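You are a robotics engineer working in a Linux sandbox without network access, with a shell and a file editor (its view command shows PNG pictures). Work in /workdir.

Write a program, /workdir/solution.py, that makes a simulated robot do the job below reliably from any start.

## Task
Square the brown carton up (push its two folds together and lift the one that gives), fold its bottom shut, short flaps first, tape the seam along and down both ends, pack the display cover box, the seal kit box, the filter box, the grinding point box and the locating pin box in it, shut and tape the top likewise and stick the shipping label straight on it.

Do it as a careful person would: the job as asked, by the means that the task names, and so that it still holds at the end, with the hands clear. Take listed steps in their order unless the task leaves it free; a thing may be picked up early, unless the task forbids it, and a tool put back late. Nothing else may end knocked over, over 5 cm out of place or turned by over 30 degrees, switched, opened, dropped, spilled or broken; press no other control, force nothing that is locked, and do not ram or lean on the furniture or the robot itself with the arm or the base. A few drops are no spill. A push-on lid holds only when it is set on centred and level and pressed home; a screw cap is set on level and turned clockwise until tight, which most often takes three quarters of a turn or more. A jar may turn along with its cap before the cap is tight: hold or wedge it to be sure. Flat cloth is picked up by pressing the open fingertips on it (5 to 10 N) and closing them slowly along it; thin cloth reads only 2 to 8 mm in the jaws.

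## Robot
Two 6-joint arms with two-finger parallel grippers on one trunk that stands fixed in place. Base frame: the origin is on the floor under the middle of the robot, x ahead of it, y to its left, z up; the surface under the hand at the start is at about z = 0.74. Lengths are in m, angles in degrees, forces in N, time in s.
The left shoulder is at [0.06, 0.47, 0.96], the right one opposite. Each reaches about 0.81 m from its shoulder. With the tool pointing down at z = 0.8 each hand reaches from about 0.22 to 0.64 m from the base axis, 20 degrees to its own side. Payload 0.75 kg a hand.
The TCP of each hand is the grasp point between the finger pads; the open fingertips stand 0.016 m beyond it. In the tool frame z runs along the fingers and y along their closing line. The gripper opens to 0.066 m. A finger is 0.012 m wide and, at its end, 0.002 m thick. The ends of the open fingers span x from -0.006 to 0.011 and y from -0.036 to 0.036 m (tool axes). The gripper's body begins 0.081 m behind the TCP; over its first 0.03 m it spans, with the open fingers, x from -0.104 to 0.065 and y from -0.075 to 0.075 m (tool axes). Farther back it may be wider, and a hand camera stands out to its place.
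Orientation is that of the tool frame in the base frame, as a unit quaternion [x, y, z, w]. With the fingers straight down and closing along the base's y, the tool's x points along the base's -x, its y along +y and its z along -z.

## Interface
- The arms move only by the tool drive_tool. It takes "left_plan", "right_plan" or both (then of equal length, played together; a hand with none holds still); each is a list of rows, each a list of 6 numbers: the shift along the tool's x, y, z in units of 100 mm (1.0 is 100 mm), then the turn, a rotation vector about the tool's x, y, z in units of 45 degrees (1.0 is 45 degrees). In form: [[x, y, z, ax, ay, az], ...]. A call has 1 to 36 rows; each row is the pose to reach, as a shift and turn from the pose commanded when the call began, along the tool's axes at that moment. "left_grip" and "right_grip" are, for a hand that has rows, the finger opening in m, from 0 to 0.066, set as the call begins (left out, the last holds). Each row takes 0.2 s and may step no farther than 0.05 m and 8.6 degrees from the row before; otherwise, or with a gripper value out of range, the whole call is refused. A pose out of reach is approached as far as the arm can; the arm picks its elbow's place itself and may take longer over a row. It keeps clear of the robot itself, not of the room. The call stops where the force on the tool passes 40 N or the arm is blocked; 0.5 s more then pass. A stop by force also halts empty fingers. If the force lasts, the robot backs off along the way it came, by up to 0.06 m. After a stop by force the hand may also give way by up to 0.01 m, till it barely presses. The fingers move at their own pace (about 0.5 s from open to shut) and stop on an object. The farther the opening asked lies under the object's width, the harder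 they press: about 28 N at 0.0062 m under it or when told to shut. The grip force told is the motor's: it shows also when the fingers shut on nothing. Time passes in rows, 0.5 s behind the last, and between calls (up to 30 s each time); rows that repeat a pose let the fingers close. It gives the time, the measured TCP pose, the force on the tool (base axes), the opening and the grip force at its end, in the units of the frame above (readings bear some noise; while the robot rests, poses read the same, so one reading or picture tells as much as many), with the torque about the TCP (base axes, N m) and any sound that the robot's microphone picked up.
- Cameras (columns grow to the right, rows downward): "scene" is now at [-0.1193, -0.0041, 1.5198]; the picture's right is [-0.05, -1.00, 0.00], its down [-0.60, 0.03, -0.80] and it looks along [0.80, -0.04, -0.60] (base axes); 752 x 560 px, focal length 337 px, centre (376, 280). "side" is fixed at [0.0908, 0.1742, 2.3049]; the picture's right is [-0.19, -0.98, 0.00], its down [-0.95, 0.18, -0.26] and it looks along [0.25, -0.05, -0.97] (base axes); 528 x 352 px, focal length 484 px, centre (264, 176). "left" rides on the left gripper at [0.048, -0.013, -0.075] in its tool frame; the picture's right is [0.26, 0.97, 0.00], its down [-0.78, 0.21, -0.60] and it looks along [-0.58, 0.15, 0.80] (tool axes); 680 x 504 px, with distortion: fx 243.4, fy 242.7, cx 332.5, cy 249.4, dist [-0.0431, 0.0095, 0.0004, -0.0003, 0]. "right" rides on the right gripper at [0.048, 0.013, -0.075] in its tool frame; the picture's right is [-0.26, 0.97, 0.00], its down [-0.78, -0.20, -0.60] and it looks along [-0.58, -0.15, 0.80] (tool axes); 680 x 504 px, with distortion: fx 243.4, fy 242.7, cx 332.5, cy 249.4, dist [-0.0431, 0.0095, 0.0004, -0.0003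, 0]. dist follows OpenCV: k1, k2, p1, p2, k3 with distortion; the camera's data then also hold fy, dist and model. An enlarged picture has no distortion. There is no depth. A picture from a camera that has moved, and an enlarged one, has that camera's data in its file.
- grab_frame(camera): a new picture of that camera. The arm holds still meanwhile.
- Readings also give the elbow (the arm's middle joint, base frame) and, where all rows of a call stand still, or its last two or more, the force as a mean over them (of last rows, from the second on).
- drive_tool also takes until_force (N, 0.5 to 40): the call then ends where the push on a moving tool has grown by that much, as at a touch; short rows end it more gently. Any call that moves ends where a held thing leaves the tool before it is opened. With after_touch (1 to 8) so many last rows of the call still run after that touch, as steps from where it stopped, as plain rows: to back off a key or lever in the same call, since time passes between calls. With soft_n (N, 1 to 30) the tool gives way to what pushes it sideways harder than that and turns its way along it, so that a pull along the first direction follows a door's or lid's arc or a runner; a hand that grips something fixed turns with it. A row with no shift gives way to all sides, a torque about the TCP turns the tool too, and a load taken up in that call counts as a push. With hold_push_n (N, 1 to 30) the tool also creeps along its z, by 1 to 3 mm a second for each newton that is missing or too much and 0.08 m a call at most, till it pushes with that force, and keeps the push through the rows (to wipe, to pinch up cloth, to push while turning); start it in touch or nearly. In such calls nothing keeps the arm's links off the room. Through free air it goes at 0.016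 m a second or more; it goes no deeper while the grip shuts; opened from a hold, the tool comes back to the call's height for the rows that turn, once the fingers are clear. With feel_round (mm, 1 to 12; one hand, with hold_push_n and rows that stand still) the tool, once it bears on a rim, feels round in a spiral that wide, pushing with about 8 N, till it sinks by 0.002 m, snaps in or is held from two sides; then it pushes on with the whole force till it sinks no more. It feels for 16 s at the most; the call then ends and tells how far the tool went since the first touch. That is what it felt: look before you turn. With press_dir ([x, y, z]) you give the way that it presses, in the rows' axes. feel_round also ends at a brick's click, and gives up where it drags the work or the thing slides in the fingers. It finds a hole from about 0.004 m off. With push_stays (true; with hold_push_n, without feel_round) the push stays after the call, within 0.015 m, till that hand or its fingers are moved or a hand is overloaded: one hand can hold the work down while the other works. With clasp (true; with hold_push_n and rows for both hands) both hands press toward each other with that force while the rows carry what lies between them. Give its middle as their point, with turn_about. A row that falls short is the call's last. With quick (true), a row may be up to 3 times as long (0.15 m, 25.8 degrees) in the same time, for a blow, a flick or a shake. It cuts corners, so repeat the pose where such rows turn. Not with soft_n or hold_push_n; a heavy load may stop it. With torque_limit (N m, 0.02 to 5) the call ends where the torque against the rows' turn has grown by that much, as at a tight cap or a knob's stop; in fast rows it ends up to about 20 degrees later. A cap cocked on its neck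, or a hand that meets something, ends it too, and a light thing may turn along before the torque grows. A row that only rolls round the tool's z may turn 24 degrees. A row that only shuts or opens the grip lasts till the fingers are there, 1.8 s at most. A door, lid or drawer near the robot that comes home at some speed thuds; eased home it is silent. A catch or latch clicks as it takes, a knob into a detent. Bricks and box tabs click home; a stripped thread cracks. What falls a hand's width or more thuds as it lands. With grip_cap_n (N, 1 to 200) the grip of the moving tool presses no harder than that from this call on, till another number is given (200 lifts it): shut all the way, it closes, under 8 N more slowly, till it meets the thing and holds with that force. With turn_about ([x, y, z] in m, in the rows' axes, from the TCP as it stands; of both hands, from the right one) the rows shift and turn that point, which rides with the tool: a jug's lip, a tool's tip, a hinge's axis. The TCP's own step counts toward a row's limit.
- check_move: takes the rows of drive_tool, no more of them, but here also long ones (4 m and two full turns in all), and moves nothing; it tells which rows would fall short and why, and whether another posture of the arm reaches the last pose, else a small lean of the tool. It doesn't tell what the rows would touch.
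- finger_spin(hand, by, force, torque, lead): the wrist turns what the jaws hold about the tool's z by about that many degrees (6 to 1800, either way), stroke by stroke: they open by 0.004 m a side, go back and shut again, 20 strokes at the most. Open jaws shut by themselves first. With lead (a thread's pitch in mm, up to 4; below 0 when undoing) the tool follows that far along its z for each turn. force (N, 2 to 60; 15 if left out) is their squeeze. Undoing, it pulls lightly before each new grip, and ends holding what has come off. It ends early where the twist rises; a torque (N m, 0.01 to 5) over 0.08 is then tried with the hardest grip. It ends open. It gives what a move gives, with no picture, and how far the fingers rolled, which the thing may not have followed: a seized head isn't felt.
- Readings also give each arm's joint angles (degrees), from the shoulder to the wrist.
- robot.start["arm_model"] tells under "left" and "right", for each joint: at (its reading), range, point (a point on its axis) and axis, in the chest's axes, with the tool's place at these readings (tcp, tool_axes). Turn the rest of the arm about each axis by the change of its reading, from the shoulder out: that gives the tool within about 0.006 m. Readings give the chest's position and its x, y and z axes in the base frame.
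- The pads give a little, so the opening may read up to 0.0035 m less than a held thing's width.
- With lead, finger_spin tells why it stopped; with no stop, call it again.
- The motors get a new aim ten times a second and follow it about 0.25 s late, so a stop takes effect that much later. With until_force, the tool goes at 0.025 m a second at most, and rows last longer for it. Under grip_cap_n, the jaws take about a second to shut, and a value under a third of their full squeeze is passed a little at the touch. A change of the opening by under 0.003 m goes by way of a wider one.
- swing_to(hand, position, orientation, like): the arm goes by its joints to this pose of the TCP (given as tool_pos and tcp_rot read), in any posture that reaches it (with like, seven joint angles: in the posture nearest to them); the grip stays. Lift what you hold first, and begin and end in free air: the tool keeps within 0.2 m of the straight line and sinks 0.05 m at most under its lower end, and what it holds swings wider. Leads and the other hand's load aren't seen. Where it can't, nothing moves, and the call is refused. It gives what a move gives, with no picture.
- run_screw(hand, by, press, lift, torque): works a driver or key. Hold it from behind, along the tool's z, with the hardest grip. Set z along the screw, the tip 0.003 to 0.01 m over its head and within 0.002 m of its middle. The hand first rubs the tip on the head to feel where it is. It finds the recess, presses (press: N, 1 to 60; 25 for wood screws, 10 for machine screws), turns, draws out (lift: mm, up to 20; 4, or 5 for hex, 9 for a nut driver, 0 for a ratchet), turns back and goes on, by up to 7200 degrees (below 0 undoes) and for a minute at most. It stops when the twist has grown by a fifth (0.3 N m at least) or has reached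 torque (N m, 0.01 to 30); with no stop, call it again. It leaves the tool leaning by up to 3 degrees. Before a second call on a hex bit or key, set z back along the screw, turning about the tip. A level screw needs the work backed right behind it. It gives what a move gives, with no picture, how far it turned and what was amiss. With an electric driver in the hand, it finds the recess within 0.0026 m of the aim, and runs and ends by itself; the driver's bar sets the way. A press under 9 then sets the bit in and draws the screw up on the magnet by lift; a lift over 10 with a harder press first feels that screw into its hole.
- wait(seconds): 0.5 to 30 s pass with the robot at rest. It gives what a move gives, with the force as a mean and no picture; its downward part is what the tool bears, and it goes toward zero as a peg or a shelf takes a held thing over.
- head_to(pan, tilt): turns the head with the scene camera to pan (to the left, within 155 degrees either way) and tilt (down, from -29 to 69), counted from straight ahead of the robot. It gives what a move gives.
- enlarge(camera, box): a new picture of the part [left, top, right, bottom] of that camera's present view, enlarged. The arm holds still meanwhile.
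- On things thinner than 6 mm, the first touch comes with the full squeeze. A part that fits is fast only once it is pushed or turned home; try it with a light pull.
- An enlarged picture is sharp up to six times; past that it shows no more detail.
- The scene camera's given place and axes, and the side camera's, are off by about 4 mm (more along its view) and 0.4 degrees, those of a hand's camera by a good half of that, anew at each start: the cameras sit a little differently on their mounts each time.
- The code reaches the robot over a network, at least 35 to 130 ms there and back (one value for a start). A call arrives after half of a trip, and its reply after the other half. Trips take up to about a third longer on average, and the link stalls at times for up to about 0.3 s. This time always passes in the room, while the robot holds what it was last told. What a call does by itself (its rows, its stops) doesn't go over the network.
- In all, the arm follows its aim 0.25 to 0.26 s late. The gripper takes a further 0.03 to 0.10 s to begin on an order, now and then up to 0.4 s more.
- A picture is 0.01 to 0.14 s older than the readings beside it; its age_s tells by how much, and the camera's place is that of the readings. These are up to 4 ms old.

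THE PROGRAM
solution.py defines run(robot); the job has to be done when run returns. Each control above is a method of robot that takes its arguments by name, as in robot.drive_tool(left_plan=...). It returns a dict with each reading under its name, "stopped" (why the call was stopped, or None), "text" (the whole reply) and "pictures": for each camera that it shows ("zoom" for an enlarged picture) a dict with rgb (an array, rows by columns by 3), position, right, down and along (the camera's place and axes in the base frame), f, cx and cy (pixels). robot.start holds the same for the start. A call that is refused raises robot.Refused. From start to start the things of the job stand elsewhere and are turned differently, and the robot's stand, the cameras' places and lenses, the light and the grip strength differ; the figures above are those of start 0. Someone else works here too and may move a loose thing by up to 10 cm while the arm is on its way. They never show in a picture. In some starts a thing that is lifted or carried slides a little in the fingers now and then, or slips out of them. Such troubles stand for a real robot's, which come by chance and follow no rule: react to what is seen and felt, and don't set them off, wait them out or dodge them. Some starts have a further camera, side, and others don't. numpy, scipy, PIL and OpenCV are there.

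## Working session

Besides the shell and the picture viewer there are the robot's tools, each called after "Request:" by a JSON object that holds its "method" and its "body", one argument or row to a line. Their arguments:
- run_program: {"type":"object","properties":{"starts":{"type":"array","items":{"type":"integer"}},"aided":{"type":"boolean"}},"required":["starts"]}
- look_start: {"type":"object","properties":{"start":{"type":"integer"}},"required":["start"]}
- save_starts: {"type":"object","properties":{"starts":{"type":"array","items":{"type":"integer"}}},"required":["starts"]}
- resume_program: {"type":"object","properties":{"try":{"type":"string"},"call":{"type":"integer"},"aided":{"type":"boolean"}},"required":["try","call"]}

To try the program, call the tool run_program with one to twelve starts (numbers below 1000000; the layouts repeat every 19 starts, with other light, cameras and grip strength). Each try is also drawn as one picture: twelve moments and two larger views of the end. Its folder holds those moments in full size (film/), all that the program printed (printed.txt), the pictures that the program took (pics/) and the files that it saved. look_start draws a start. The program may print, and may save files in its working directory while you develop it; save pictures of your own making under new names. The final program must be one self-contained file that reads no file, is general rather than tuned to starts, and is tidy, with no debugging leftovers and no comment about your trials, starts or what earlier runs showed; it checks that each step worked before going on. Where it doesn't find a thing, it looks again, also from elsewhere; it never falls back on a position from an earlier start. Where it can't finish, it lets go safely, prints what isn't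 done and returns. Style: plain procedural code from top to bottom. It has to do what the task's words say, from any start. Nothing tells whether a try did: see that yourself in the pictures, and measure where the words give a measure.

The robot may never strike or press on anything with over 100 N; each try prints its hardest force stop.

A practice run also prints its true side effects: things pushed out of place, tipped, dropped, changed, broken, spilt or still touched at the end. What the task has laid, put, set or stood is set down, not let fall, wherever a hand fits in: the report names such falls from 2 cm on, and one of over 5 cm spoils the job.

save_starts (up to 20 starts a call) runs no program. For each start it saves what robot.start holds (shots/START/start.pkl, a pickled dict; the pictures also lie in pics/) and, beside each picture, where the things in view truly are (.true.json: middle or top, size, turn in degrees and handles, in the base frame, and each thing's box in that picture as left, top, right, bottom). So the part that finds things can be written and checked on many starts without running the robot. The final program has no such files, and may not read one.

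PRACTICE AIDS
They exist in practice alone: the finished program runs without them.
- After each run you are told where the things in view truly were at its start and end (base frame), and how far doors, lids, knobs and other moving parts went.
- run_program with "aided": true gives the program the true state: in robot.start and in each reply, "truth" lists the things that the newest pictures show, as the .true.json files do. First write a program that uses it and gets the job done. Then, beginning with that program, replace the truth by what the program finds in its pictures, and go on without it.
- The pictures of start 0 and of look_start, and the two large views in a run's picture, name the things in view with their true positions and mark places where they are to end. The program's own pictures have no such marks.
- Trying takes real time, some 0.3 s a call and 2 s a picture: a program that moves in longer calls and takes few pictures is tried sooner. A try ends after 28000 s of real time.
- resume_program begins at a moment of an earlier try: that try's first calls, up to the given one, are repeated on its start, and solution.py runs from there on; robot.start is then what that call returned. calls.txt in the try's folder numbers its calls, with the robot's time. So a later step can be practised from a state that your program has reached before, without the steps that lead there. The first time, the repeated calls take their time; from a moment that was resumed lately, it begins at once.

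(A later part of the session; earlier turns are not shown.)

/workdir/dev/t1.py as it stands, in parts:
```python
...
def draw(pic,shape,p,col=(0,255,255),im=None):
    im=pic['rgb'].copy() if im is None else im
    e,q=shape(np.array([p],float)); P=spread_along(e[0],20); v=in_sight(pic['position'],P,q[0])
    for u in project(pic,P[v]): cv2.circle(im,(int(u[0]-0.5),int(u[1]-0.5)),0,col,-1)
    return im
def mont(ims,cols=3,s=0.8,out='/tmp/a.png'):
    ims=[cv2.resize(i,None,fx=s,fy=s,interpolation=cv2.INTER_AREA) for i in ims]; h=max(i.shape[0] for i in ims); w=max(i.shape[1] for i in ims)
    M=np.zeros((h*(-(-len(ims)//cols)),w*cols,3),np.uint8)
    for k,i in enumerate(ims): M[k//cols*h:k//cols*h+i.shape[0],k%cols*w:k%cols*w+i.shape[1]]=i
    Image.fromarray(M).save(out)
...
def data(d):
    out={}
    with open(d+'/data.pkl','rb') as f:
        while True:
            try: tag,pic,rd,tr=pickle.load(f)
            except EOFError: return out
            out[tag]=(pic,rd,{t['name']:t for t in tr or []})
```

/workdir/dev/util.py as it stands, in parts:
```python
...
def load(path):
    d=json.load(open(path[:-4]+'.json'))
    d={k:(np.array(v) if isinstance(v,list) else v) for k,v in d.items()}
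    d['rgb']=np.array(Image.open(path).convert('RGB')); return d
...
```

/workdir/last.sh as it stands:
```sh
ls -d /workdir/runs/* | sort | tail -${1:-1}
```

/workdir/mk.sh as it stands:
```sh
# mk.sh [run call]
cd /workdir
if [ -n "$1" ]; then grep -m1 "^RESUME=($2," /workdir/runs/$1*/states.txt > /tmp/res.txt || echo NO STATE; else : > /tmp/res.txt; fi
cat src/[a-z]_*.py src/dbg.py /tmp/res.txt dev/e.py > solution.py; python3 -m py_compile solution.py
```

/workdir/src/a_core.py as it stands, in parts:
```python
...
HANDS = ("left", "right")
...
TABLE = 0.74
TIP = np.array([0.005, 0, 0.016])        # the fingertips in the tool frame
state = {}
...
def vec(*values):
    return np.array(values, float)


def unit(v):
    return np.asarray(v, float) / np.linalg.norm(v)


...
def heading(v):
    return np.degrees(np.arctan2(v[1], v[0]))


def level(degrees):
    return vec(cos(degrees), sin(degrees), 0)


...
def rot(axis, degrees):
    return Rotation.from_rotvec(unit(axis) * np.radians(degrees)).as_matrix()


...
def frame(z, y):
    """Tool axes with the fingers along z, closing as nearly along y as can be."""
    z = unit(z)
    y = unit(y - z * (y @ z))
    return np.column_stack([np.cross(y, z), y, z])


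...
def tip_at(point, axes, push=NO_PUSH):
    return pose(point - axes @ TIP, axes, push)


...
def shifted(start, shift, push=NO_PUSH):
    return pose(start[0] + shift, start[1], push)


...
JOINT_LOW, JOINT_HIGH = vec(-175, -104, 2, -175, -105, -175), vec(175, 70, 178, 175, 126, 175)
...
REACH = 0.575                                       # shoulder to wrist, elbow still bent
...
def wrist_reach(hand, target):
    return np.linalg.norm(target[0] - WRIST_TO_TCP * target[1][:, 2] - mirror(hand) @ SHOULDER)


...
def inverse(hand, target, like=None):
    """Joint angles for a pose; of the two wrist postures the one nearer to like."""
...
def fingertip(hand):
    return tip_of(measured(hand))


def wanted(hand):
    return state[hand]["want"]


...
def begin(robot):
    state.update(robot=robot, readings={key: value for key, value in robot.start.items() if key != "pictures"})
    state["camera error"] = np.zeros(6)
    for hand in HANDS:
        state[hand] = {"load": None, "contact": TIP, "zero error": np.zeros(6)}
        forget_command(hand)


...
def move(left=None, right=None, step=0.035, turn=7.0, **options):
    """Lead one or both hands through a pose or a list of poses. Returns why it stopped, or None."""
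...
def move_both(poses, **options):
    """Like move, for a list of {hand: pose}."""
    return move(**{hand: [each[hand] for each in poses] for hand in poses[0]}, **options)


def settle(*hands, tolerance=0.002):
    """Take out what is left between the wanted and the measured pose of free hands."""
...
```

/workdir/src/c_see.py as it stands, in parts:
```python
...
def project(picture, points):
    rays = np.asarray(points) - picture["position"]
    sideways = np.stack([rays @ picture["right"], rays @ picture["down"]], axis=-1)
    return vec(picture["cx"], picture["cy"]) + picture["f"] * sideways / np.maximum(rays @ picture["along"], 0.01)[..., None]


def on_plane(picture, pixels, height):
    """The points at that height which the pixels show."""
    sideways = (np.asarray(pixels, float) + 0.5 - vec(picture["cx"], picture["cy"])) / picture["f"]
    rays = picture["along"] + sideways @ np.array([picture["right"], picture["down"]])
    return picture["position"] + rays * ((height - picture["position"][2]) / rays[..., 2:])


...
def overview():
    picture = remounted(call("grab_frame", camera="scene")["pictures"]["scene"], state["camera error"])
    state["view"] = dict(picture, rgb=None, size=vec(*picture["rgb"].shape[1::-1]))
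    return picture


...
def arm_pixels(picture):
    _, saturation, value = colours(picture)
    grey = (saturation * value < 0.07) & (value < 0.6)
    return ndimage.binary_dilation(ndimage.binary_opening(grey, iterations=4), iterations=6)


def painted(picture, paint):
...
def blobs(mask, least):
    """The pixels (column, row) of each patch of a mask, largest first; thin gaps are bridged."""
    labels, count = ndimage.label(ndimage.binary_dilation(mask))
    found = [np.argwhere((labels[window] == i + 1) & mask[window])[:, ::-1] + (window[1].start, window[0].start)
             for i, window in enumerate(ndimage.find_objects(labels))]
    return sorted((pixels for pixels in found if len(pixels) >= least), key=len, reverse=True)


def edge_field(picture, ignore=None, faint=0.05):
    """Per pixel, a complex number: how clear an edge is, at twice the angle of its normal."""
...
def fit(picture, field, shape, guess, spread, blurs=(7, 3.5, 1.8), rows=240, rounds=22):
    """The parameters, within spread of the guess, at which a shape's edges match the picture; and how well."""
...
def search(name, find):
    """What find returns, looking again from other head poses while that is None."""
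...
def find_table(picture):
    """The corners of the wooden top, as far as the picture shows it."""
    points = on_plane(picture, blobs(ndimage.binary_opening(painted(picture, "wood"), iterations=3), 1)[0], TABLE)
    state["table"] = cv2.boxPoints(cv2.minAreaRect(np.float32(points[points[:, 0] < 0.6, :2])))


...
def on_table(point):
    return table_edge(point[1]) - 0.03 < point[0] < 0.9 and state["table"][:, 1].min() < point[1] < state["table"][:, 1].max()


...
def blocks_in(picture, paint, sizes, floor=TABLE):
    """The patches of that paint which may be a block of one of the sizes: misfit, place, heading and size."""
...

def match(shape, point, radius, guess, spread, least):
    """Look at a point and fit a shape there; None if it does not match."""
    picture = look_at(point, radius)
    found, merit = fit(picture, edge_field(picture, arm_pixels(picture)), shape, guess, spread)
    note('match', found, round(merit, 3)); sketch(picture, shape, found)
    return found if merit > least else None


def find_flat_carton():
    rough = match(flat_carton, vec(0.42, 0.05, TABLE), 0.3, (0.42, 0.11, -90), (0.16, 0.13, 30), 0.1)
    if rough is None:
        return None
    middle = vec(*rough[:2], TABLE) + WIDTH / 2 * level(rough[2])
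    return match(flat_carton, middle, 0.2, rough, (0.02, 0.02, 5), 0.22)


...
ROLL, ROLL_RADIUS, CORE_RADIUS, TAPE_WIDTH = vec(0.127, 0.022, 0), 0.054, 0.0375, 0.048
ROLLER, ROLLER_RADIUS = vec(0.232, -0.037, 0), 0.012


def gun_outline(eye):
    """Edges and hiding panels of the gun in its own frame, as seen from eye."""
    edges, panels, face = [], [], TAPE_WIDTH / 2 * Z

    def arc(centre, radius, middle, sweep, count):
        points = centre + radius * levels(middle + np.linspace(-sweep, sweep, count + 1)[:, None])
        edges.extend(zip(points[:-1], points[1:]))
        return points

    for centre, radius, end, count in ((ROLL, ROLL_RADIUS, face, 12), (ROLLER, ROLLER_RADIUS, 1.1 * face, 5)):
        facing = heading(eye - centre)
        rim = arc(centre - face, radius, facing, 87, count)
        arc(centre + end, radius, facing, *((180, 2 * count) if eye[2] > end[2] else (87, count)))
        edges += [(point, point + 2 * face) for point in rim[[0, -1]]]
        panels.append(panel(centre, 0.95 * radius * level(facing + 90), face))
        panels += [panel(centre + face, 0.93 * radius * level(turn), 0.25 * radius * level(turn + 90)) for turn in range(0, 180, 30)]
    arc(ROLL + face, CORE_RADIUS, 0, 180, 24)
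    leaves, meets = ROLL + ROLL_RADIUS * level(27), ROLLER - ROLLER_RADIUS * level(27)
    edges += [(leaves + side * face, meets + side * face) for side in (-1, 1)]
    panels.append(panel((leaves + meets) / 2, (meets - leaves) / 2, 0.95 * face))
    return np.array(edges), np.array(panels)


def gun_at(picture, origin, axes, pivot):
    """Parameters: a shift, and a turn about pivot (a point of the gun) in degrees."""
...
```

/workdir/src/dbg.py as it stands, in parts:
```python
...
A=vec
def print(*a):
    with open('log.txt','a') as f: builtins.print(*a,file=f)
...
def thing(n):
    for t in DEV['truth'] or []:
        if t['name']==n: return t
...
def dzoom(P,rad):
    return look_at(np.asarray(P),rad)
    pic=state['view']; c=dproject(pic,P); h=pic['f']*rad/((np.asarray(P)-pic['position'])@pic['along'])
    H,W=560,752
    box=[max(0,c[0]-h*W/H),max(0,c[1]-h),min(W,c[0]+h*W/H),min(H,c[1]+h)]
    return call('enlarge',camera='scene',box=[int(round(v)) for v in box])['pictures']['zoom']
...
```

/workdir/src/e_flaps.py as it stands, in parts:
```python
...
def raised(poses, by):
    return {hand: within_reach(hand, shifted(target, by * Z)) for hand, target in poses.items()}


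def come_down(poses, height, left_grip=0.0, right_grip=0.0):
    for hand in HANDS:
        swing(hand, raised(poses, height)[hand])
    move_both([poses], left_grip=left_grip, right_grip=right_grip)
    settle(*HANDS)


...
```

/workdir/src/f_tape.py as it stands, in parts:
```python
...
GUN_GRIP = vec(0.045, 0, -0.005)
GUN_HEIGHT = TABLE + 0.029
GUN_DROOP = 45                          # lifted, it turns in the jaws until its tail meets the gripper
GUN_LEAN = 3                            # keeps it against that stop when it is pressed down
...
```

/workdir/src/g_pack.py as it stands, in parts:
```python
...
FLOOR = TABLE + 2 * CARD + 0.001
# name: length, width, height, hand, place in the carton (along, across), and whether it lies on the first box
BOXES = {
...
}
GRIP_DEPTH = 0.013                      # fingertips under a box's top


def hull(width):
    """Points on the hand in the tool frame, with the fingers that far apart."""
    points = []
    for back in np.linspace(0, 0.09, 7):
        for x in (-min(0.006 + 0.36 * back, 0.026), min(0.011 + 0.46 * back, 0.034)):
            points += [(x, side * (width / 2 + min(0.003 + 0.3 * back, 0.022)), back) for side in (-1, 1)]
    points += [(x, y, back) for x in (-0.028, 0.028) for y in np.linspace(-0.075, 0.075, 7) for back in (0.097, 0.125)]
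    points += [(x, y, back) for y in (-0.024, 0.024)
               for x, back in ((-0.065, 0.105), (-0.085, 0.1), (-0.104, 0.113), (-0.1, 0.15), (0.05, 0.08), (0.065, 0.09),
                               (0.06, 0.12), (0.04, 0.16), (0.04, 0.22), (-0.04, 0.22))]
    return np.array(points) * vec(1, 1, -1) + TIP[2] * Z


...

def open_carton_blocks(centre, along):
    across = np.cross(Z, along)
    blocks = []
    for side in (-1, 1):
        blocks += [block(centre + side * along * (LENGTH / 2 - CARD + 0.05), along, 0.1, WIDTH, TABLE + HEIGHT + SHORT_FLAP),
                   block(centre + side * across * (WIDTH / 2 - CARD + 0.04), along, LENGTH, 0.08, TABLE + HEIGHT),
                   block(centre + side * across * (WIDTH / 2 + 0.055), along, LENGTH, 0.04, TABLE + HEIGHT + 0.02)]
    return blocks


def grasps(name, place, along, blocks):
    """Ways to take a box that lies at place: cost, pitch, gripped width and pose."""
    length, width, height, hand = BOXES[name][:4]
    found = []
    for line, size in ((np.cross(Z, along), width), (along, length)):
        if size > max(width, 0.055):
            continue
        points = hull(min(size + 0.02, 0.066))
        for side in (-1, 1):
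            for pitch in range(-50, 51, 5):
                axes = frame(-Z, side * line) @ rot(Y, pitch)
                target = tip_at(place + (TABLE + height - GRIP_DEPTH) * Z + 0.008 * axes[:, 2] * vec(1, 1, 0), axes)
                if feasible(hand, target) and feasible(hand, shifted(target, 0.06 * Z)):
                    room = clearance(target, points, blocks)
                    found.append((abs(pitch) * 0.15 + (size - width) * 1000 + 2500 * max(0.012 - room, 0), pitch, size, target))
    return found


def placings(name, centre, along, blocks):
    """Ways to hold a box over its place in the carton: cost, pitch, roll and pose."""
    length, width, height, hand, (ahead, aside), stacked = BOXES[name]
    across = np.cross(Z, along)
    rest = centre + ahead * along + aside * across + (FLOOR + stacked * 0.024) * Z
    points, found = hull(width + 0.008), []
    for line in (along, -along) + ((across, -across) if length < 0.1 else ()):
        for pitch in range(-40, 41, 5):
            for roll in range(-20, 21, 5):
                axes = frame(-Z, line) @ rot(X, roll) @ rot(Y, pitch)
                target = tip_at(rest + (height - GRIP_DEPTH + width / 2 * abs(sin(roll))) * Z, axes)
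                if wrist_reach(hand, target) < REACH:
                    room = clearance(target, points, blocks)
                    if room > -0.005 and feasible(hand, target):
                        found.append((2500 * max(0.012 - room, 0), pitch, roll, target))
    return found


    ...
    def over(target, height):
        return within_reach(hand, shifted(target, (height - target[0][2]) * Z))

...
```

Request:
{"method": "resume_program", "body": {
  "try": "054_start5",
  "call": 53,
  "aided": true
}}

```text
start 5: the program ran to its end; ended at 162 s after 100 calls; force stops 0; side effects: none; picture: runs/055_start5/film.png
truly, at the start (base frame, m): brown carton middle [0.395, 0.077, 0.742], turned -82.0 degrees; display cover box middle [0.472, 0.318, 0.752], turned -164.0 degrees; brown carton inside top [0.351, 0.07, 0.818], turned -82.0 degrees; seal kit box middle [0.377, 0.444, 0.752], turned 110.0 degrees; filter box middle [0.346, 0.322, 0.758], turned 103.0 degrees; grinding point box middle [0.402, 0.533, 0.751], turned 24.0 degrees; locating pin box middle [0.341, -0.448, 0.754], turned -9.0 degrees; shipping label middle [0.682, 0.29, 0.815], turned -117.0 degrees; brown carton back bottom flap middle [0.328, -0.084, 0.751], turned to 0.0 degrees (shut 90.0, open 0.0); brown carton back wall middle [0.416, -0.072, 0.751], turned to 178.0 degrees (shut 90.0, open 0.0); brown carton front bottom flap middle [0.307, 0.064, 0.742], turned to 0.0 degrees (shut 90.0, open 0.0); brown carton left bottom flap middle [0.306, 0.099, 0.748], turned to 0.0 degrees (shut 90.0, open 0.0); brown carton left wall middle [0.39, 0.111, 0.748], turned to 2.0 degrees (shut 90.0, open 0.0); brown carton back top flap middle [0.504, -0.059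, 0.751], turned to 0.0 degrees (shut 90.0, open 0.0); brown carton front top flap middle [0.483, 0.09, 0.742], turned to 0.0 degrees (shut 90.0, open 0.0); brown carton left top flap middle [0.474, 0.124, 0.748], turned to 0.0 degrees (shut 90.0, open 0.0)
truly, at the end (base frame, m): brown carton middle [0.419, 0.011, 0.742], turned -78.0 degrees; display cover box middle [0.472, 0.318, 0.752], turned -164.0 degrees; brown carton inside top [0.376, 0.001, 0.818], turned -78.0 degrees; seal kit box middle [0.377, 0.444, 0.752], turned 110.0 degrees; filter box middle [0.355, 0.313, 0.758], turned 104.0 degrees; grinding point box middle [0.402, 0.533, 0.751], turned 24.0 degrees; locating pin box middle [0.341, -0.448, 0.754], turned -9.0 degrees; shipping label middle [0.682, 0.29, 0.815], turned -117.0 degrees; brown carton left wall middle [0.412, 0.046, 0.753], turned to 5.5 degrees (shut 90.0, open 0.0); red tape gun middle [0.527, -0.293, 0.769], turned -4.0 degrees; brown carton back wall middle [0.451, -0.135, 0.76], turned to 174.5 degrees (shut 90.0, open 0.0); brown carton right bottom flap middle [0.375, -0.188, 0.749], turned to 0.5 degrees (shut 90.0, open 0.0); brown carton left top flap middle [0.495, 0.063, 0.753], turned to -0.0 degrees (shut 90.0, open 0.0); brown carton left bottom flap middle [0.329, 0.028, 0.753], turned to -0.0 degrees (shut 90.0, open 0.0); brown carton back top flap middle [0.538, -0.116, 0.76], turned to 0.1 degrees (shut 90.0, open 0.0); brown carton back bottom flap middle [0.364, -0.154, 0.76], turned to -0.1 degrees (shut 90.0, open 0.0)
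truly, parts that move: brown carton back bottom flap turns from 90 (shut) to 0 (open) degrees: 0 at the start, -0.1 to 0.2 on the way, -0.1 at the end; brown carton back wall turns from 90 (shut) to 0 (open) degrees: 178 at the start, 164.3 to 178 on the way, 174.5 at the end; brown carton front bottom flap turns from 90 (shut) to 0 (open) degrees: 0 at the start, 0 to 0.4 on the way, 0.4 at the end; brown carton left bottom flap turns from 90 (shut) to 0 (open) degrees: 0 at the start, -0.1 to 0 on the way, -0 at the end; brown carton left wall turns from 90 (shut) to 0 (open) degrees: 2 at the start, 2 to 15.7 on the way, 5.5 at the end; brown carton back top flap turns from 90 (shut) to 0 (open) degrees: 0 at the start, -0.1 to 0.2 on the way, 0.1 at the end; brown carton front top flap turns from 90 (shut) to 0 (open) degrees: 0 at the start, 0 to 0.4 on the way, 0.2 at the end; brown carton left top flap turns from 90 (shut) to 0 (open) degrees: 0 at the start, -0.2 to 0 on the way, -0 at the end
```

```bash
cd /workdir; grep -v -E "SHORT|STOP" $(./last.sh)/log.txt | cut -c1-200
```

```text
(35, 0.742, 30, 0.742)  |0 5,1 d375 |10 6,1 d367 |10 7,21 d367 |15 7,22 d366 |20 7,23 d366 |25 7,23 d366 |25 18,46 d300 2.0
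   after 2.0
(12, 0.743, 30, 0.748)  |0 2,9 d372 |10 3,9 d370 |10 3,28 d371 |15 3,29 d371 |20 4,30 d369 |25 4,32 d371S |25 26,65 d260 2.0
   after 2.0
(35, 0.742, 0, 0.742)  |0 5,7 d383 |10 8,7 d344 2.0
   after 2.0
(35, 0.742, -12, 0.744)  |0 6,15 d381 |10 6,15 d381 |10 9,17 d340 2.0
   after 2.0
(35, 0.742, 30, 0.748)  |0 1,6 d375 |10 3,6 d369 |10 4,23 d369 |15 4,24 d369 |20 4,24 d368 |25 4,25 d370S |25 32,59 d255 2.0
   after 2.0
(35, 0.7435, 30, 0.751)  |0 3,6 d373 |10 4,5 d369 |10 5,24 d369 |15 6,24 d368 |20 5,25 d368 |25 6,25 d370S |25 35,60 d254 2.0
   after 2.0
(24, 0.742, 10, 0.748)  |0 1,10 d373 |10 2,9 d370 |10 3,30 d370 |15 4,30 d368 |20 5,30 d368 |25 6,31 d371S |25 10,61 d368S 15.4
   after 5.5
```

```bash
cd /workdir; grep STOP runs/055*/log.txt | cut -c1-130; for r in 015 016 017 018 019 020; do echo "### $r"; cat runs/${r}_start2/log.txt runs/${r}_start2/printed.txt 2>/dev/null | sed -E 's/ [a-zA-Z]*f=-*[0-9.]+//g; s/ bw=[0-9.]+//; s/ rw=[0-9.]+//' | cut -c1-110 | head -16; done
```

```text
STOP 69 drive_tool stopped in row 6 (right hand): the held thing left the tool; the commanded pose is now the measured one
STOP 81 drive_tool stopped in row 1 (right hand): the arm was blocked (hand on something outside); the commanded pose is now the m
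STOP 118 drive_tool stopped in row 1 (right hand): the arm was blocked; the commanded pose is now the measured one
STOP 133 drive_tool stopped in row 1 (right hand): the arm was blocked; the commanded pose is now the measured one
STOP 149 drive_tool stopped in row 1 (right hand): the arm was blocked (hand on something outside); the commanded pose is now the 
STOP 150 drive_tool stopped in row 5 (right hand): the arm was blocked (hand on something outside); the commanded pose is now the 
### 015
### 016
over l t 8.3 pos [0.465  0.2555 0.7826] err [-1.   4.9 -5.4] rot [0.6 1.1 0.2] F [1.8, 0.2, 0.7] w 0.0 25.8 q 
over r t 8.3 pos [ 0.4632 -0.1525  0.7794] err [ -4.5  -1.  -10.6] rot [-0.9  1.1  0.5] F [2.8, 2.8, 0.0] w 0.
down l t 9.6 pos [0.4638 0.2554 0.7543] err [-2.2  4.8 -0.7] rot [0.2 0.5 0.4] F [-5.8, 4.7, 10.9] w 0.0 25.3 
down r t 9.6 pos [ 0.4616 -0.1544  0.7581] err [-6.1 -2.9 -1.9] rot [-0.7  0.8  0.2] F [-9.5, -6.9, 11.1] w 0.
MARK a 11
in l [0.464 0.256 0.754] e[-2. 13. -1.] F[-11.  10.  16.] r [ 0.463 -0.153  0.758] e[ -5. -10.  -2.] F[-14. -1
in l [0.465 0.255 0.754] e[-1. 21. -1.] F[-16.  14.  18.] r [ 0.466 -0.15   0.758] e[ -2. -14.  -2.] F[-13. -1
 C=([0.465, 0.125, 0.742], -90.0, 0) lw=2.0
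in l [0.468 0.25  0.754] e[ 2. 23. -1.] F[-12.  14.  19.] r [ 0.469 -0.145  0.758] e[  2. -18.  -2.] F[-13. -1
in l [0.47  0.245 0.754] e[ 4. 27. -1.] F[-10.  16.  20.] r [ 0.472 -0.14   0.758] e[  5. -21.  -2.] F[-11. -1
 C=([0.464, 0.129, 0.742], -89.0, 0) lw=2.0
in l [0.473 0.244 0.754] e[ 7. 34. -1.] F[-13.  20.  21.] r [ 0.474 -0.139  0.757] e[  6. -28.  -3.] F[-16. -2
in l [0.476 0.244 0.754] e[10. 42. -1.] F[-17.  24.  22.] r [ 0.477 -0.139  0.758] e[  9. -36.  -2.] F[-18. -2
 C=([0.469, 0.129, 0.742], -89.0, 0) lw=2.0
STOP stopped in row 2 (right hand): the force on the tool passed its limit at 40 N (the readings are from afte
in l [0.478 0.248 0.754] e[0. 0. 0.] F[-0.  1.  1.] r [ 0.482 -0.142  0.758] e[0. 0. 0.] F[4. 2. 2.]
### 017
over l [0.4633 0.2464 0.755 ] F[ 3.  0. -2.] r [ 0.4627 -0.1492  0.7554] F[-2. -1.  1.]
STOP stopped in row 7 (left hand): the force on the tool changed by as much as was asked; the commanded pose n
touch l [0.4644 0.2464 0.7397] F[-1.  1.  1.] r [ 0.4642 -0.1491  0.7557] F[ 2.  1. -1.]
STOP stopped in row 6 (right hand): the force on the tool changed by as much as was asked; the commanded pose 
touch l [0.4643 0.2464 0.7398] F[1. 0. 0.] r [ 0.4633 -0.1489  0.745 ] F[-1. -0. -0.]
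MARK a 15
F0 l [0.4649 0.2392 0.7415] F[-4.  1.  0.] r [ 0.4657 -0.14    0.7494] F[-4. -2.  2.]
 C=([0.465, 0.125, 0.742], -90.0, 0) lw=2.0
F6 l [0.4646 0.2356 0.7434] F[-4.  6.  1.] r [ 0.464  -0.136   0.7496] F[-3. -7.  2.]
 C=([0.466, 0.128, 0.742], -90.0, 0) lw=2.0
F12 l [0.4673 0.2352 0.7433] F[-3. 12.  4.] r [ 0.464  -0.1361  0.7491] F[ -7. -16.   5.]
 C=([0.467, 0.128, 0.742], -91.0, 0) lw=2.0
F18 l [0.4678 0.236  0.7423] F[-4. 20.  4.] r [ 0.4654 -0.1358  0.7495] F[ -7. -23.   6.]
 C=([0.468, 0.128, 0.742], -91.0, 0) lw=2.0
F24 l [0.4691 0.2359 0.7418] F[ 1. 26.  6.] r [ 0.4672 -0.1355  0.7494] F[ -6. -28.   7.]
 C=([0.469, 0.129, 0.742], -91.0, 0) lw=2.0
### 018
over l [0.4632 0.2461 0.7556] F[-0.  1. -1.] r [ 0.4638 -0.1487  0.7564] F[-4. -1.  1.]
 F0 l [0.4625 0.2416 0.7396] F[-9.  4.  7.] r [ 0.4627 -0.1436  0.745 ] F[-6. -4.  4.]
 F6 l [0.4634 0.2362 0.74  ] F[-6.  7.  2.] r [ 0.4612 -0.1356  0.7466] F[-4. -7.  3.]
 F12 l [0.4655 0.2362 0.7406] F[-6. 13.  1.] r [ 0.4644 -0.1358  0.7484] F[ -7. -14.   1.]
MARK pinch 15
6 F12 l [0.4651 0.236  0.7407] F[-3. 11.  1.] r [ 0.4621 -0.1361  0.7492] F[ -1. -10.  -2.]
 C=([0.467, 0.128, 0.743], -90.0, 0) lw=2.0
12 F12 l [0.465  0.2357 0.7408] F[-4. 11. -1.] r [ 0.4632 -0.1353  0.7641] F[ -0. -10.  -4.]
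 C=([0.467, 0.128, 0.747], -90.0, 3) lw=2.0
20 F12 l [0.4648 0.2352 0.7415] F[-4. 11. -2.] r [ 0.4668 -0.1329  0.7878] F[  0. -10.  -4.]
 C=([0.469, 0.128, 0.754], -89.0, 6) lw=2.0
40 F8 l [0.4736 0.2427 0.7464] F[-1. 10.  3.] r [ 0.479  -0.1165  0.8393] F[  6. -10.   0.]
60 F5 l [0.4734 0.2477 0.7448] F[ 5. 10.  4.] r [ 0.493  -0.1025  0.8699] F[ -0. -19.   3.]
 C=([0.482, 0.147, 0.78], -87.0, 19) lw=2.0
MARK 60 24
45 F0 l [0.4735 0.2462 0.7466] F[9. 3. 4.] r [ 0.4624 -0.1094  0.8513] F[ 7. -2. -2.]
### 019
 F22 l [0.4673 0.2351 0.7413] F[ 4. 22.  6.] r [ 0.4659 -0.1364  0.7464] F[  5. -19.   6.]
MARK pinch 17
6 F22 l [0.4668 0.2347 0.7413] F[ 7. 19.  3.] r [ 0.4623 -0.1367  0.7468] F[  7. -16.  -3.]
12 F22 l [0.4666 0.2345 0.7413] F[ 5. 18.  1.] r [ 0.4588 -0.135   0.764 ] F[  2. -18.  -3.]
20 F22 l [0.4658 0.2348 0.7416] F[ 8. 18. -1.] r [ 0.4587 -0.1296  0.7875] F[ -2. -20.  -1.]
 C=([0.466, 0.127, 0.742], -91.0, 0) lw=18.0
40 F8 l [0.4608 0.236  0.7415] F[4. 6. 1.] r [ 0.4661 -0.1008  0.8424] F[ 7. -3.  0.]
60 F3 l [0.4591 0.2358 0.7414] F[1. 2. 1.] r [ 0.4669 -0.069   0.8706] F[-3. -5.  1.]
 C=([0.465, 0.128, 0.742], -89.0, 0) lw=57.5
MARK 60 24
45 F0 l [0.4595 0.2361 0.7414] F[-1.  0.  3.] r [ 0.4665 -0.0974  0.8478] F[ 6.  3. -2.]
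 C=([0.465, 0.128, 0.744], -89.0, 1) lw=41.4
30 F0 l [0.4599 0.2361 0.7415] F[-7.  2.  6.] r [ 0.466  -0.1169  0.8318] F[0. 1. 2.]
 C=([0.465, 0.128, 0.742], -90.0, 0) lw=17.2
10 F0 l [0.464  0.2361 0.7415] F[-6.  0.  2.] r [ 0.466  -0.1294  0.7849] F[-4. -0. 11.]
 C=([0.465, 0.128, 0.742], -90.0, 0) lw=11.7
### 020
65 F3 l [0.4593 0.2358 0.7414] F[-3.  4.  4.] r [ 0.4661 -0.0518  0.8648] F[ 1. -2.  3.]
78 F3 l [0.4598 0.2353 0.7415] F[-9.  5.  8.] r [ 0.4573 -0.0201  0.871 ] F[-6. -6.  1.]
78 F3 l [0.4613 0.2347 0.7415] F[-6.  3.  4.] r [ 0.4603 -0.0179  0.8742] F[-6. -5.  1.]
90 F3 l [0.4625 0.2346 0.7414] F[-7.  3.  6.] r [0.4696 0.0038 0.8795] F[ -7. -10.   3.]
 C=([0.474, 0.134, 0.784], -86.0, 22) lw=45.8
MARK 90 29
78 F0 l [0.4634 0.2343 0.7414] F[-8.  2.  7.] r [ 0.464  -0.0192  0.8668] F[ 8.  5. -3.]
 C=([0.471, 0.133, 0.781], -88.0, 21) lw=35.0
66 F0 l [0.4638 0.2343 0.7414] F[-9.  2.  7.] r [ 0.4643 -0.0463  0.865 ] F[ 7.  4. -3.]
 C=([0.471, 0.131, 0.774], -89.0, 17) lw=33.7
54 F0 l [0.4643 0.2344 0.7412] F[-7.  2.  6.] r [ 0.4649 -0.0716  0.8544] F[ 7.  4. -4.]
 C=([0.47, 0.129, 0.765], -89.0, 12) lw=33.7
78 F3 l [0.4666 0.2343 0.7414] F[-4.  2.  3.] r [ 0.462  -0.019   0.8862] F[-6. -5.  1.]
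90 F3 l [0.4672 0.2344 0.7414] F[-3.  2.  1.] r [0.4673 0.0052 0.8847] F[-6. -8.  2.]
100 F3 l [0.468  0.2355 0.7413] F[-0.  2. -0.] r [0.4703 0.0273 0.8816] F[-6. -9.  2.]
 C=([0.475, 0.14, 0.796], -88.0, 30) lw=51.0
```

```bash
cd /workdir; cat > dev/e.py <<'EOF'
def run(robot):
    begin(robot); dzoom(A(0.41,0.05,0.74),0.2)
    for lt,rt in ((12,10),(29,10),(29,32),(20,0)):
        c=thing('brown carton'); middle=A(*c['centre'][:2],0); along=level(c['yaw']); away=np.cross(Z,along)
        def at(gap,lift,F):
            l=middle-(0.112+gap)*along+0.741*Z; r=middle+(0.262+gap-lift**2/0.74)*along+(0.743+lift)*Z
            u=unit(l-r)
            return {'left':tip_at(l,rot(away,-lt)@frame(-Z,-along),-F*u-2*Z*(F>0)),'right':tip_at(r,rot(away,rt)@frame(-Z,-along),F*u)}
        come_down(raised(at(0.012,0,0),0.015),0.03,0,0); move_both([at(0.012,0,0)]); settle(*HANDS,tolerance=0.001)
        o=''
        for lift,F in ((0,0),(0,8),(0.035,8),(0.036,11),(0.037,14),(0.038,17),(0.039,20)):
            st=move_both([at(0,lift,F)],step=0.012)
            l,r=fingertip('left'),fingertip('right'); d=np.linalg.norm(l-r); w=None
            if lift: dzoom(A(0.41,0.05,0.76),0.22); w=thing('brown carton left wall') or thing('brown carton right wall'); w=w and w['now']
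            o+=' |%d %.0f,%.0f d%.0f %s%s'%(F,1000*(l[2]-.74),1000*(r[2]-.74),1000*d,w,'S' if st else '')
            if d<0.35 and F>0 or (w or 0)>4: break
        print((lt,rt),o)
        move_both([at(0,0.005,4),at(0.012,0.005,0),raised(at(0.012,0,0),0.07)],step=0.012)
        P=middle+0.06*along+0.752*Z; R=frame(-Z,-along)
        move(left=shifted(wanted('left'),0.1*Y)); move(right=[tip_at(P+0.06*Z,R),tip_at(P,R),tip_at(P,R,-5*Z),tip_at(P+0.06*Z,R),tip_at(P+0.06*Z+0.2*along,R)])
        dzoom(A(0.41,0.05,0.76),0.22); w=thing('brown carton left wall'); print('   after',w and w['now'])
EOF
./mk.sh 054_start5 53
cat > /tmp/v.py <<'EOF'
exec(open('/workdir/dev/t1.py').read())
ims=[]
for f in sorted(glob.glob('/workdir/runs/054_start11/s0*.jpg'))[:2]+sorted(glob.glob('/workdir/runs/054_start5/s0*.jpg'))[:4]: ims.append(cv2.imread(f)[:,:,::-1].copy())
mont(ims,3,0.65)
EOF
python3 /tmp/v.py
```

```text
(no output)
```

Request:
{"method": "resume_program", "body": {
  "try": "054_start5",
  "call": 53,
  "aided": true
}}

```text
start 5: the program ran to its end; ended at 144 s after 83 calls; force stops 0; side effects: none; picture: runs/056_start5/film.png
truly, at the start (base frame, m): brown carton middle [0.395, 0.077, 0.742], turned -82.0 degrees; display cover box middle [0.472, 0.318, 0.752], turned -164.0 degrees; brown carton inside top [0.351, 0.07, 0.818], turned -82.0 degrees; seal kit box middle [0.377, 0.444, 0.752], turned 110.0 degrees; filter box middle [0.346, 0.322, 0.758], turned 103.0 degrees; grinding point box middle [0.402, 0.533, 0.751], turned 24.0 degrees; locating pin box middle [0.341, -0.448, 0.754], turned -9.0 degrees; shipping label middle [0.682, 0.29, 0.815], turned -117.0 degrees; brown carton back bottom flap middle [0.328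, -0.084, 0.751], turned to 0.0 degrees (shut 90.0, open 0.0); brown carton back wall middle [0.416, -0.072, 0.751], turned to 178.0 degrees (shut 90.0, open 0.0); brown carton front bottom flap middle [0.307, 0.064, 0.742], turned to 0.0 degrees (shut 90.0, open 0.0); brown carton left bottom flap middle [0.306, 0.099, 0.748], turned to 0.0 degrees (shut 90.0, open 0.0); brown carton left wall middle [0.39, 0.111, 0.748], turned to 2.0 degrees (shut 90.0, open 0.0); brown carton back top flap middle [0.504, -0.059, 0.751], turned to 0.0 degrees (shut 90.0, open 0.0); brown carton front top flap middle [0.483, 0.09, 0.742], turned to 0.0 degrees (shut 90.0, open 0.0); brown carton left top flap middle [0.474, 0.124, 0.748], turned to 0.0 degrees (shut 90.0, open 0.0)
truly, at the end (base frame, m): brown carton middle [0.393, 0.079, 0.742], turned -81.0 degrees; display cover box middle [0.56, 0.274, 0.752], turned -165.0 degrees; brown carton inside top [0.349, 0.073, 0.818], turned -81.0 degrees; seal kit box middle [0.377, 0.444, 0.752], turned 110.0 degrees; filter box middle [0.346, 0.322, 0.758], turned 103.0 degrees; grinding point box middle [0.402, 0.533, 0.751], turned 24.0 degrees; locating pin box middle [0.341, -0.448, 0.754], turned -9.0 degrees; shipping label middle [0.682, 0.29, 0.815], turned -117.0 degrees; brown carton back wall middle [0.416, -0.069, 0.751], turned to 178.0 degrees (shut 90.0, open 0.0); brown carton right bottom flap middle [0.337, -0.116, 0.744], turned to -0.0 degrees (shut 90.0, open 0.0); brown carton back bottom flap middle [0.328, -0.082, 0.751], turned to 0.1 degrees (shut 90.0, open 0.0); brown carton back top flap middle [0.504, -0.056, 0.751], turned to 0.1 degrees (shut 90.0, open 0.0); red tape gun middle [0.534, -0.284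, 0.769], turned -11.0 degrees; brown carton left wall middle [0.388, 0.114, 0.748], turned to 2.0 degrees (shut 90.0, open 0.0); brown carton left top flap middle [0.472, 0.127, 0.748], turned to 0.0 degrees (shut 90.0, open 0.0); brown carton left bottom flap middle [0.304, 0.101, 0.748], turned to 0.0 degrees (shut 90.0, open 0.0)
truly, parts that move: brown carton back bottom flap turns from 90 (shut) to 0 (open) degrees: 0 at the start, 0 to 0.1 on the way, 0.1 at the end; brown carton back wall turns from 90 (shut) to 0 (open) degrees: 178 at the start, 174.8 to 178 on the way, 178 at the end; brown carton front bottom flap turns from 90 (shut) to 0 (open) degrees: 0 at the start, 0 to 0.2 on the way, 0.2 at the end; brown carton left bottom flap turns from 90 (shut) to 0 (open) degrees: 0 at the start, 0 to 0 on the way, 0 at the end; brown carton left wall turns from 90 (shut) to 0 (open) degrees: 2 at the start, 2 to 5.2 on the way, 2 at the end; brown carton back top flap turns from 90 (shut) to 0 (open) degrees: 0 at the start, 0 to 0.1 on the way, 0.1 at the end; brown carton front top flap turns from 90 (shut) to 0 (open) degrees: 0 at the start, 0 to 0.1 on the way, 0.1 at the end; brown carton left top flap turns from 90 (shut) to 0 (open) degrees: 0 at the start, 0 to 0 on the way, 0 at the end
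```

```bash
cd /workdir; grep -v -E "SHORT" $(./last.sh)/log.txt | cut -c1-200
```

```text
(12, 10)  |0 1,2 d385 None |8 1,2 d375 None |8 1,35 d375 2.0 |11 1,36 d375 2.0 |14 1,39 d374 2.0 |17 1,40 d374 2.0 |20 1,40 d374 2.0
   after 2.0
(29, 10)  |0 1,2 d381 None |8 1,3 d373 None |8 1,36 d372 2.0 |11 2,38 d372 2.0 |14 2,39 d372 2.0 |17 2,40 d372 2.0 |20 2,41 d372 2.0
   after 2.0
(29, 32)  |0 1,6 d392 None |8 1,7 d371 None |8 2,30 d371 2.0 |11 2,31 d370 5.2
   after 2.0
(20, 0)  |0 1,4 d384 None |8 1,5 d375 None |8 1,36 d375 2.0 |11 1,37 d375 2.0 |14 1,39 d375 2.0 |17 1,40 d375 2.0 |20 1,41 d375 2.0
   after 2.0
```

View /tmp/a.png

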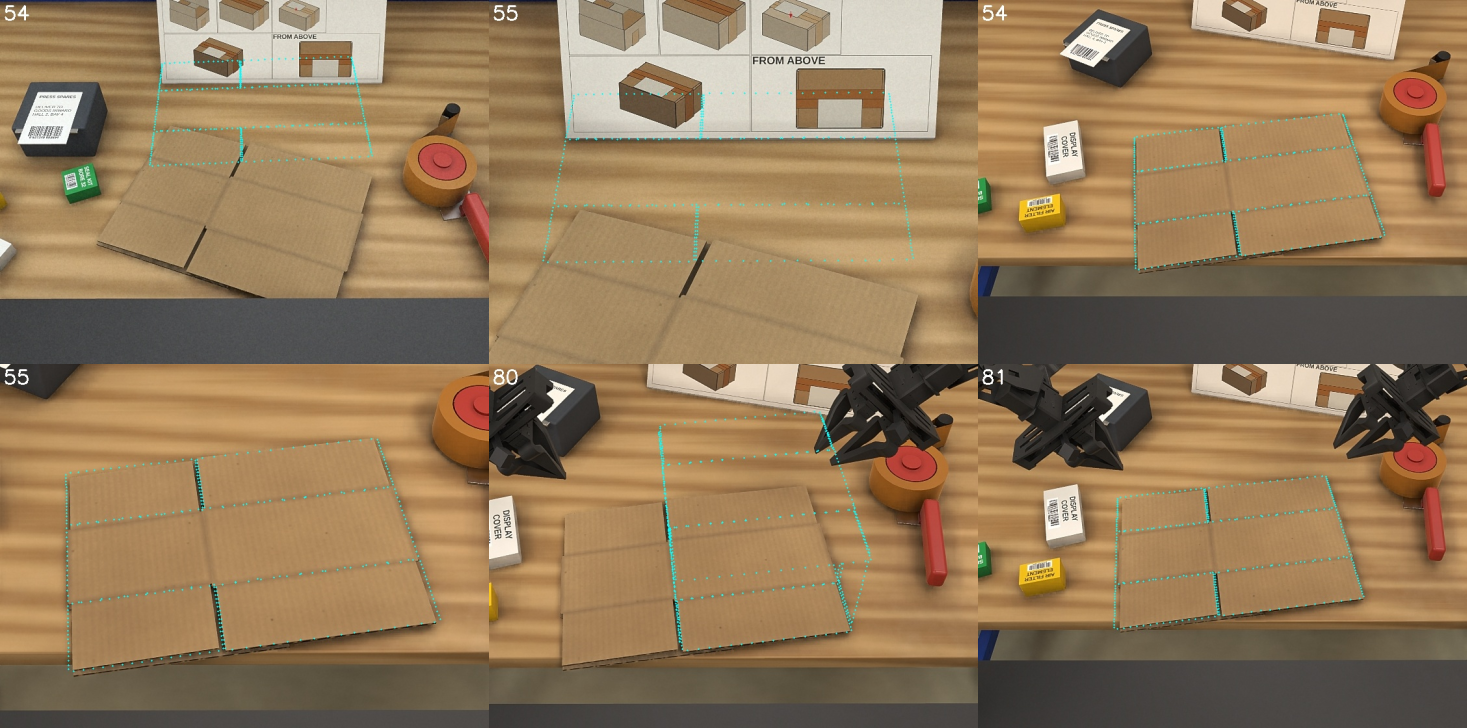

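```bash
cd /workdir; python3 - <<'EOF'
import json,glob
for f in glob.glob('/workdir/shots/[29]/pics/000_*.true.json'):
    for t in json.load(open(f))['things']:
        if t['name'] in('label feeder','red tape gun'): print(t)
EOF
cat > src/c_things.py <<'EOF'


# ---------------------------------------------------------------- the loose things

# name: paint, size, hand, place in the carton (along, across), and whether it lies on the first box
BOXES = {
    "display cover box": ("white", vec(0.110, 0.058, 0.024), "left", (0.0, 0.0), False),
    "seal kit box": ("green", vec(0.050, 0.050, 0.025), "left", (0.068, 0.015), False),
    "filter box": ("yellow", vec(0.060, 0.036, 0.036), "left", (0.0, 0.033), True),
    "grinding point box": ("red", vec(0.055, 0.045, 0.022), "left", (-0.068, 0.015), False),
    "locating pin box": ("blue", vec(0.055, 0.040, 0.028), "right", (0.0, -0.034), True),
}
LABEL, FEEDER_TOP = vec(0.114, 0.076, 0.0005), 0.815


def find_block(paint, size, floor, picture):
    """Place and heading of a block, from a picture of the table and a closer look; or None."""
    for _, place, _, _ in blocks_in(picture, paint, [size], floor)[:3]:
        near = [each for each in blocks_in(look_at(place + floor * Z, 0.11), paint, [size], floor)
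                if np.linalg.norm(each[1] - place) < 0.04]
        note('block', paint, place, [(round(1000 * each[0], 1), each[1], heading(each[2]).round()) for each in near])
        if near and near[0][0] < 0.0022:
            return near[0][1:3]
    return None


def find_box(name, picture=None):
    return find_block(*BOXES[name][:2], TABLE, picture or overview())


def find_label(picture=None):
    found = find_block("white", LABEL, FEEDER_TOP, picture or overview())
    return found and (found[0], found[1] * np.sign(found[1][0]))


def find_gun(picture=None):
    """The middle of the lying gun's handle and the way to its roller, or None."""
    picture = picture or overview()
    reds = [on_plane(picture, pixels, GUN_HEIGHT + 0.02) for pixels in blobs(ndimage.binary_opening(painted(picture, "red")), 30)]
    reds = [(points.mean(axis=0) * (1, 1, 0), sorted(cv2.minAreaRect(np.float32(points[:, :2]))[1])) for points in reds]
    for hub in (middle for middle, sides in reds if 0.055 < sides[0] and sides[1] < 0.095 and on_table(middle)):
        for handle in (middle for middle, sides in reds if sides[1] > 0.09 and 0.08 < np.linalg.norm(middle - hub) < 0.17):
            yaw = heading(hub - handle) - heading(ROLL)
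            lying = gun_at(picture, hub - rot(Z, yaw) @ ROLL + GUN_HEIGHT * Z, rot(Z, yaw), ROLL)
            found = match(lying, (hub + handle) / 2 + TABLE * Z, 0.17, np.zeros(6), (0.015, 0.015, 0, 0, 0, 12), 0.2, carton=False)
            if found is not None:
                return hub + found[:3] - rot(Z, yaw + found[5]) @ ROLL, level(yaw + found[5])
    return None


def survey():
    picture = overview()
    state["things"] = {name: find_box(name, picture) or search(name, lambda: find_box(name)) for name in BOXES}
    state["things"]["label"] = find_label(picture) or search("label", find_label)
    state["things"]["gun"] = state["gun's place"] = find_gun(picture) or search("tape gun", find_gun)


def block(centre, along, length, width, top):
    """Something that stands on the table, for the hand to keep clear of."""
    return centre[:2], np.array([along[:2], np.cross(Z, along)[:2]]), vec(length, width) / 2, top


def obstacles(but=None):
    blocks = []
    for name, (place, along) in state["things"].items():
        if name == "label" and but != name:
            blocks.append(block(place + 0.02 * along, along, 0.15, 0.12, FEEDER_TOP))
        elif name == "gun":
            blocks += [block(place + rot(Z, heading(along)) @ vec(0.155, 0.012, 0), along, 0.17, 0.125, TABLE + 0.06),
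                       block(place, along, 0.13, 0.024, TABLE + 0.047)]
        elif name != but:
            blocks.append(block(place, along, *BOXES[name][1] + TABLE * Z))
    return blocks


def hull(width):
    """Points on the hand in the tool frame, with the fingers that far apart."""
    points = []
    for back in np.linspace(0, 0.09, 7):
        for x in (-min(0.006 + 0.36 * back, 0.026), min(0.011 + 0.46 * back, 0.034)):
            points += [(x, side * (width / 2 + min(0.003 + 0.3 * back, 0.022)), back) for side in (-1, 1)]
    points += [(x, y, back) for x in (-0.028, 0.028) for y in np.linspace(-0.075, 0.075, 7) for back in (0.097, 0.125)]
    points += [(x, y, back) for y in (-0.024, 0.024)
               for x, back in ((-0.065, 0.105), (-0.085, 0.1), (-0.104, 0.113), (-0.1, 0.15), (0.05, 0.08), (0.065, 0.09),
                               (0.06, 0.12), (0.04, 0.16), (0.04, 0.22), (-0.04, 0.22))]
    return np.array(points) * vec(1, 1, -1) + TIP[2] * Z


def clearance(target, points, blocks):
    points = target[0] + points @ target[1].T
    least = points[:, 2].min() - TABLE + 0.02
    for centre, axes, half, top in blocks:
        out = np.column_stack([abs((points[:, :2] - centre) @ axes.T) - half, points[:, 2] - top])
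        least = min(least, (np.linalg.norm(np.maximum(out, 0), axis=1) + np.minimum(out.max(axis=1), 0)).min())
    return least


def feasible(hand, target):
    q = inverse(hand, target)
    return wrist_reach(hand, target) < REACH and (q > JOINT_LOW + 8).all() and (q < JOINT_HIGH - 8).all() and q[4] > 12
EOF
python3 - <<'EOF'
p='/workdir/src/g_pack.py'; s=open(p).read()
a=s.index("# name: length"); b=s.index("GRIP_DEPTH"); s=s[:a]+s[b:]
a=s.index("def hull("); b=s.index("def open_carton_blocks"); s=s[:a]+s[b:]
s=s.replace("length, width, height, hand = BOXES[name][:4]","_, (length, width, height), hand = BOXES[name][:3]").replace("length, width, height, hand, (ahead, aside), stacked = BOXES[name]","_, (length, width, height), hand, (ahead, aside), stacked = BOXES[name]")
open(p,'w').write(s)
p='/workdir/src/c_see.py'; s=open(p).read()
s=s.replace('''def match(shape, point, radius, guess, spread, least):
    """Look at a point and fit a shape there; None if it does not match."""
    picture = look_at(point, radius)
    found, merit = fit(picture, edge_field(picture, arm_pixels(picture)), shape, guess, spread)
''','''def match(shape, point, radius, guess, spread, least, carton=True):
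    """Look at a point and fit a shape there; None if it does not match."""
    picture = look_at(point, radius)
    ignore = arm_pixels(picture) | (carton & ndimage.binary_dilation(painted(picture, "white"), iterations=6))
    found, merit = fit(picture, edge_field(picture, ignore), shape, guess, spread)
''')
s=s.replace('''    arc(ROLL + face, CORE_RADIUS, 0, 180, 24)
''','''    arc(ROLL + face, CORE_RADIUS, 0, 180, 24)
    edges += [(vec(-0.06, v, w), vec(0.05, v, w)) for v in (-0.012, 0.012) for w in (-0.0165, 0.0165) if (v * eye[1] > 0) != (w * eye[2] > 0)]
''')
s=s.replace("ROLLER, ROLLER_RADIUS = vec(0.232, -0.037, 0), 0.012","ROLLER, ROLLER_RADIUS = vec(0.232, -0.037, 0), 0.012\nGUN_HEIGHT = TABLE + 0.029              # of its middle plane as it lies")
open(p,'w').write(s)
p='/workdir/src/f_tape.py'; s=open(p).read(); s=s.replace("GUN_HEIGHT = TABLE + 0.029\n",""); open(p,'w').write(s)
EOF
cat >> dev/t1.py <<'EOF'
def crop_look(pic,point,radius):
    "offline stand-in for look_at: enlarge part of a saved picture"
    size=vec(752,560); half=min(pic['f']*radius/((point-pic['position'])@pic['along']),280)*size/size[1]; mid=np.clip(project(pic,point),half,size-half); k=280/half[1]; o=mid-half
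    M=np.array([[k,0,-(o[0]-0.5)*k-0.5],[0,k,-(o[1]-0.5)*k-0.5]])
    return dict(pic,rgb=cv2.warpAffine(pic['rgb'],M,(752,560),flags=cv2.INTER_CUBIC),f=pic['f']*k,cx=(pic['cx']-o[0])*k,cy=(pic['cy']-o[1])*k)
SKS=[]
def note(*a): pass
def sketch(pic,shape,p): SKS.append(draw(pic,shape,p))
EOF
cat > /tmp/v.py <<'EOF'
exec(open('/workdir/dev/t1.py').read())
lay=pickle.load(open('/workdir/dev/lay.pkl','rb'))
def note(*a):
    if a[0]=='match': print('    ',*a[1:])
for d in sorted(glob.glob('/workdir/runs/051_*'))+['/workdir/runs/053_start9']:
    D=data(d); over=D['over'][0]; find_table(over); T={}
    for k in ('over','gun','flat','left1','left2'): T.update(D[k][2])
    def look_at(point,radius):
        for k in ('gun','left1','left2','flat'):
            u=project(D[k][0],point); m=D[k][0]['f']*radius/np.linalg.norm(point-over['position'])*0.6
            if m<u[0]<752-m and m<u[1]<560-m and radius<0.25: return crop_look(D[k][0],point,radius)
        return crop_look(over,point,radius)
    print(d[-12:]); t=time.time()
    g=find_gun(over); tg=T['red tape gun']; print('  gun',g and ((g[0][:2]-tg['handles'][0][:2]).round(4),(heading(g[1])-tg['yaw']).round(1)))
    o=''
    for n in list(BOXES)+['shipping label']:
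        f=find_box(n,over) if n in BOXES else find_label(over); o+=' '+n[:4]+str(f and (1000*(f[0][:2]-T[n]['centre'][:2])).round())
    print(' ',o); c=find_flat_carton(); print('  flat',None if c is None else c-(*T['brown carton']['centre'][:2],T['brown carton']['yaw']),round(time.time()-t))
mont(SKS[0::3][:6],3,0.6)
EOF
python3 /tmp/v.py
```

```text
{'name': 'label feeder', 'centre': [0.526, 0.37, 0.777], 'size': [0.12, 0.118, 0.075], 'yaw': -90.0, 'tilt': 0, 'foot_top_z': [0.74, 0.815], 'box': [123, 169, 179, 224]}
{'name': 'label feeder', 'centre': [0.526, 0.37, 0.777], 'size': [0.12, 0.118, 0.075], 'yaw': -90.0, 'tilt': 0, 'foot_top_z': [0.74, 0.815], 'box': [246, 249, 301, 297]}
{'name': 'label feeder', 'centre': [0.526, 0.37, 0.777], 'size': [0.12, 0.118, 0.075], 'yaw': -90.0, 'tilt': 0, 'foot_top_z': [0.74, 0.815], 'box': [544, 252, 621, 287]}
{'name': 'label feeder', 'centre': [0.526, 0.37, 0.777], 'size': [0.12, 0.118, 0.075], 'yaw': -90.0, 'tilt': 0, 'foot_top_z': [0.74, 0.815], 'box': [267, 221, 361, 315]}
{'name': 'label feeder', 'centre': [0.626, 0.37, 0.777], 'size': [0.12, 0.118, 0.075], 'yaw': -90.0, 'tilt': 0, 'foot_top_z': [0.74, 0.815], 'box': [164, 76, 216, 126]}
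{'name': 'label feeder', 'centre': [0.626, 0.37, 0.777], 'size': [0.12, 0.118, 0.075], 'yaw': -90.0, 'tilt': 0, 'foot_top_z': [0.74, 0.815], 'box': [247, 163, 304, 212]}
{'name': 'label feeder', 'centre': [0.626, 0.37, 0.777], 'size': [0.12, 0.118, 0.075], 'yaw': -90.0, 'tilt': 0, 'foot_top_z': [0.74, 0.815], 'box': [522, 260, 624, 304]}
{'name': 'label feeder', 'centre': [0.626, 0.37, 0.777], 'size': [0.12, 0.118, 0.075], 'yaw': -90.0, 'tilt': 0, 'foot_top_z': [0.74, 0.815], 'box': [267, 232, 336, 304]}
s/051_start0
     [-0.0034  0.0016  0.      0.      0.      4.3975] 0.464
  gun (array([0.0126, 0.0014]), np.float64(0.4))
   disp[6. 3.] seal[5. 4.] filt[7. 4.] grin[5. 5.] loca[ 8. -5.] ship[8. 4.]
     [  0.4856   0.1007 -81.8908] 0.261
     [  0.4853   0.0977 -82.0416] 0.248
  flat [ 0.0083 -0.0003 -0.0416] 2
s/051_start1
     [-0.0035  0.0008  0.      0.      0.      1.5137] 0.466Traceback (most recent call last):
  File "/tmp/v.py", line 14, in <module>
    g=find_gun(over); tg=T['red tape gun']; print('  gun',g and ((g[0][:2]-tg['handles'][0][:2]).round(4),(heading(g[1])-tg['yaw']).round(1)))
                         ~^^^^^^^^^^^^^^^^
KeyError: 'red tape gun'
```

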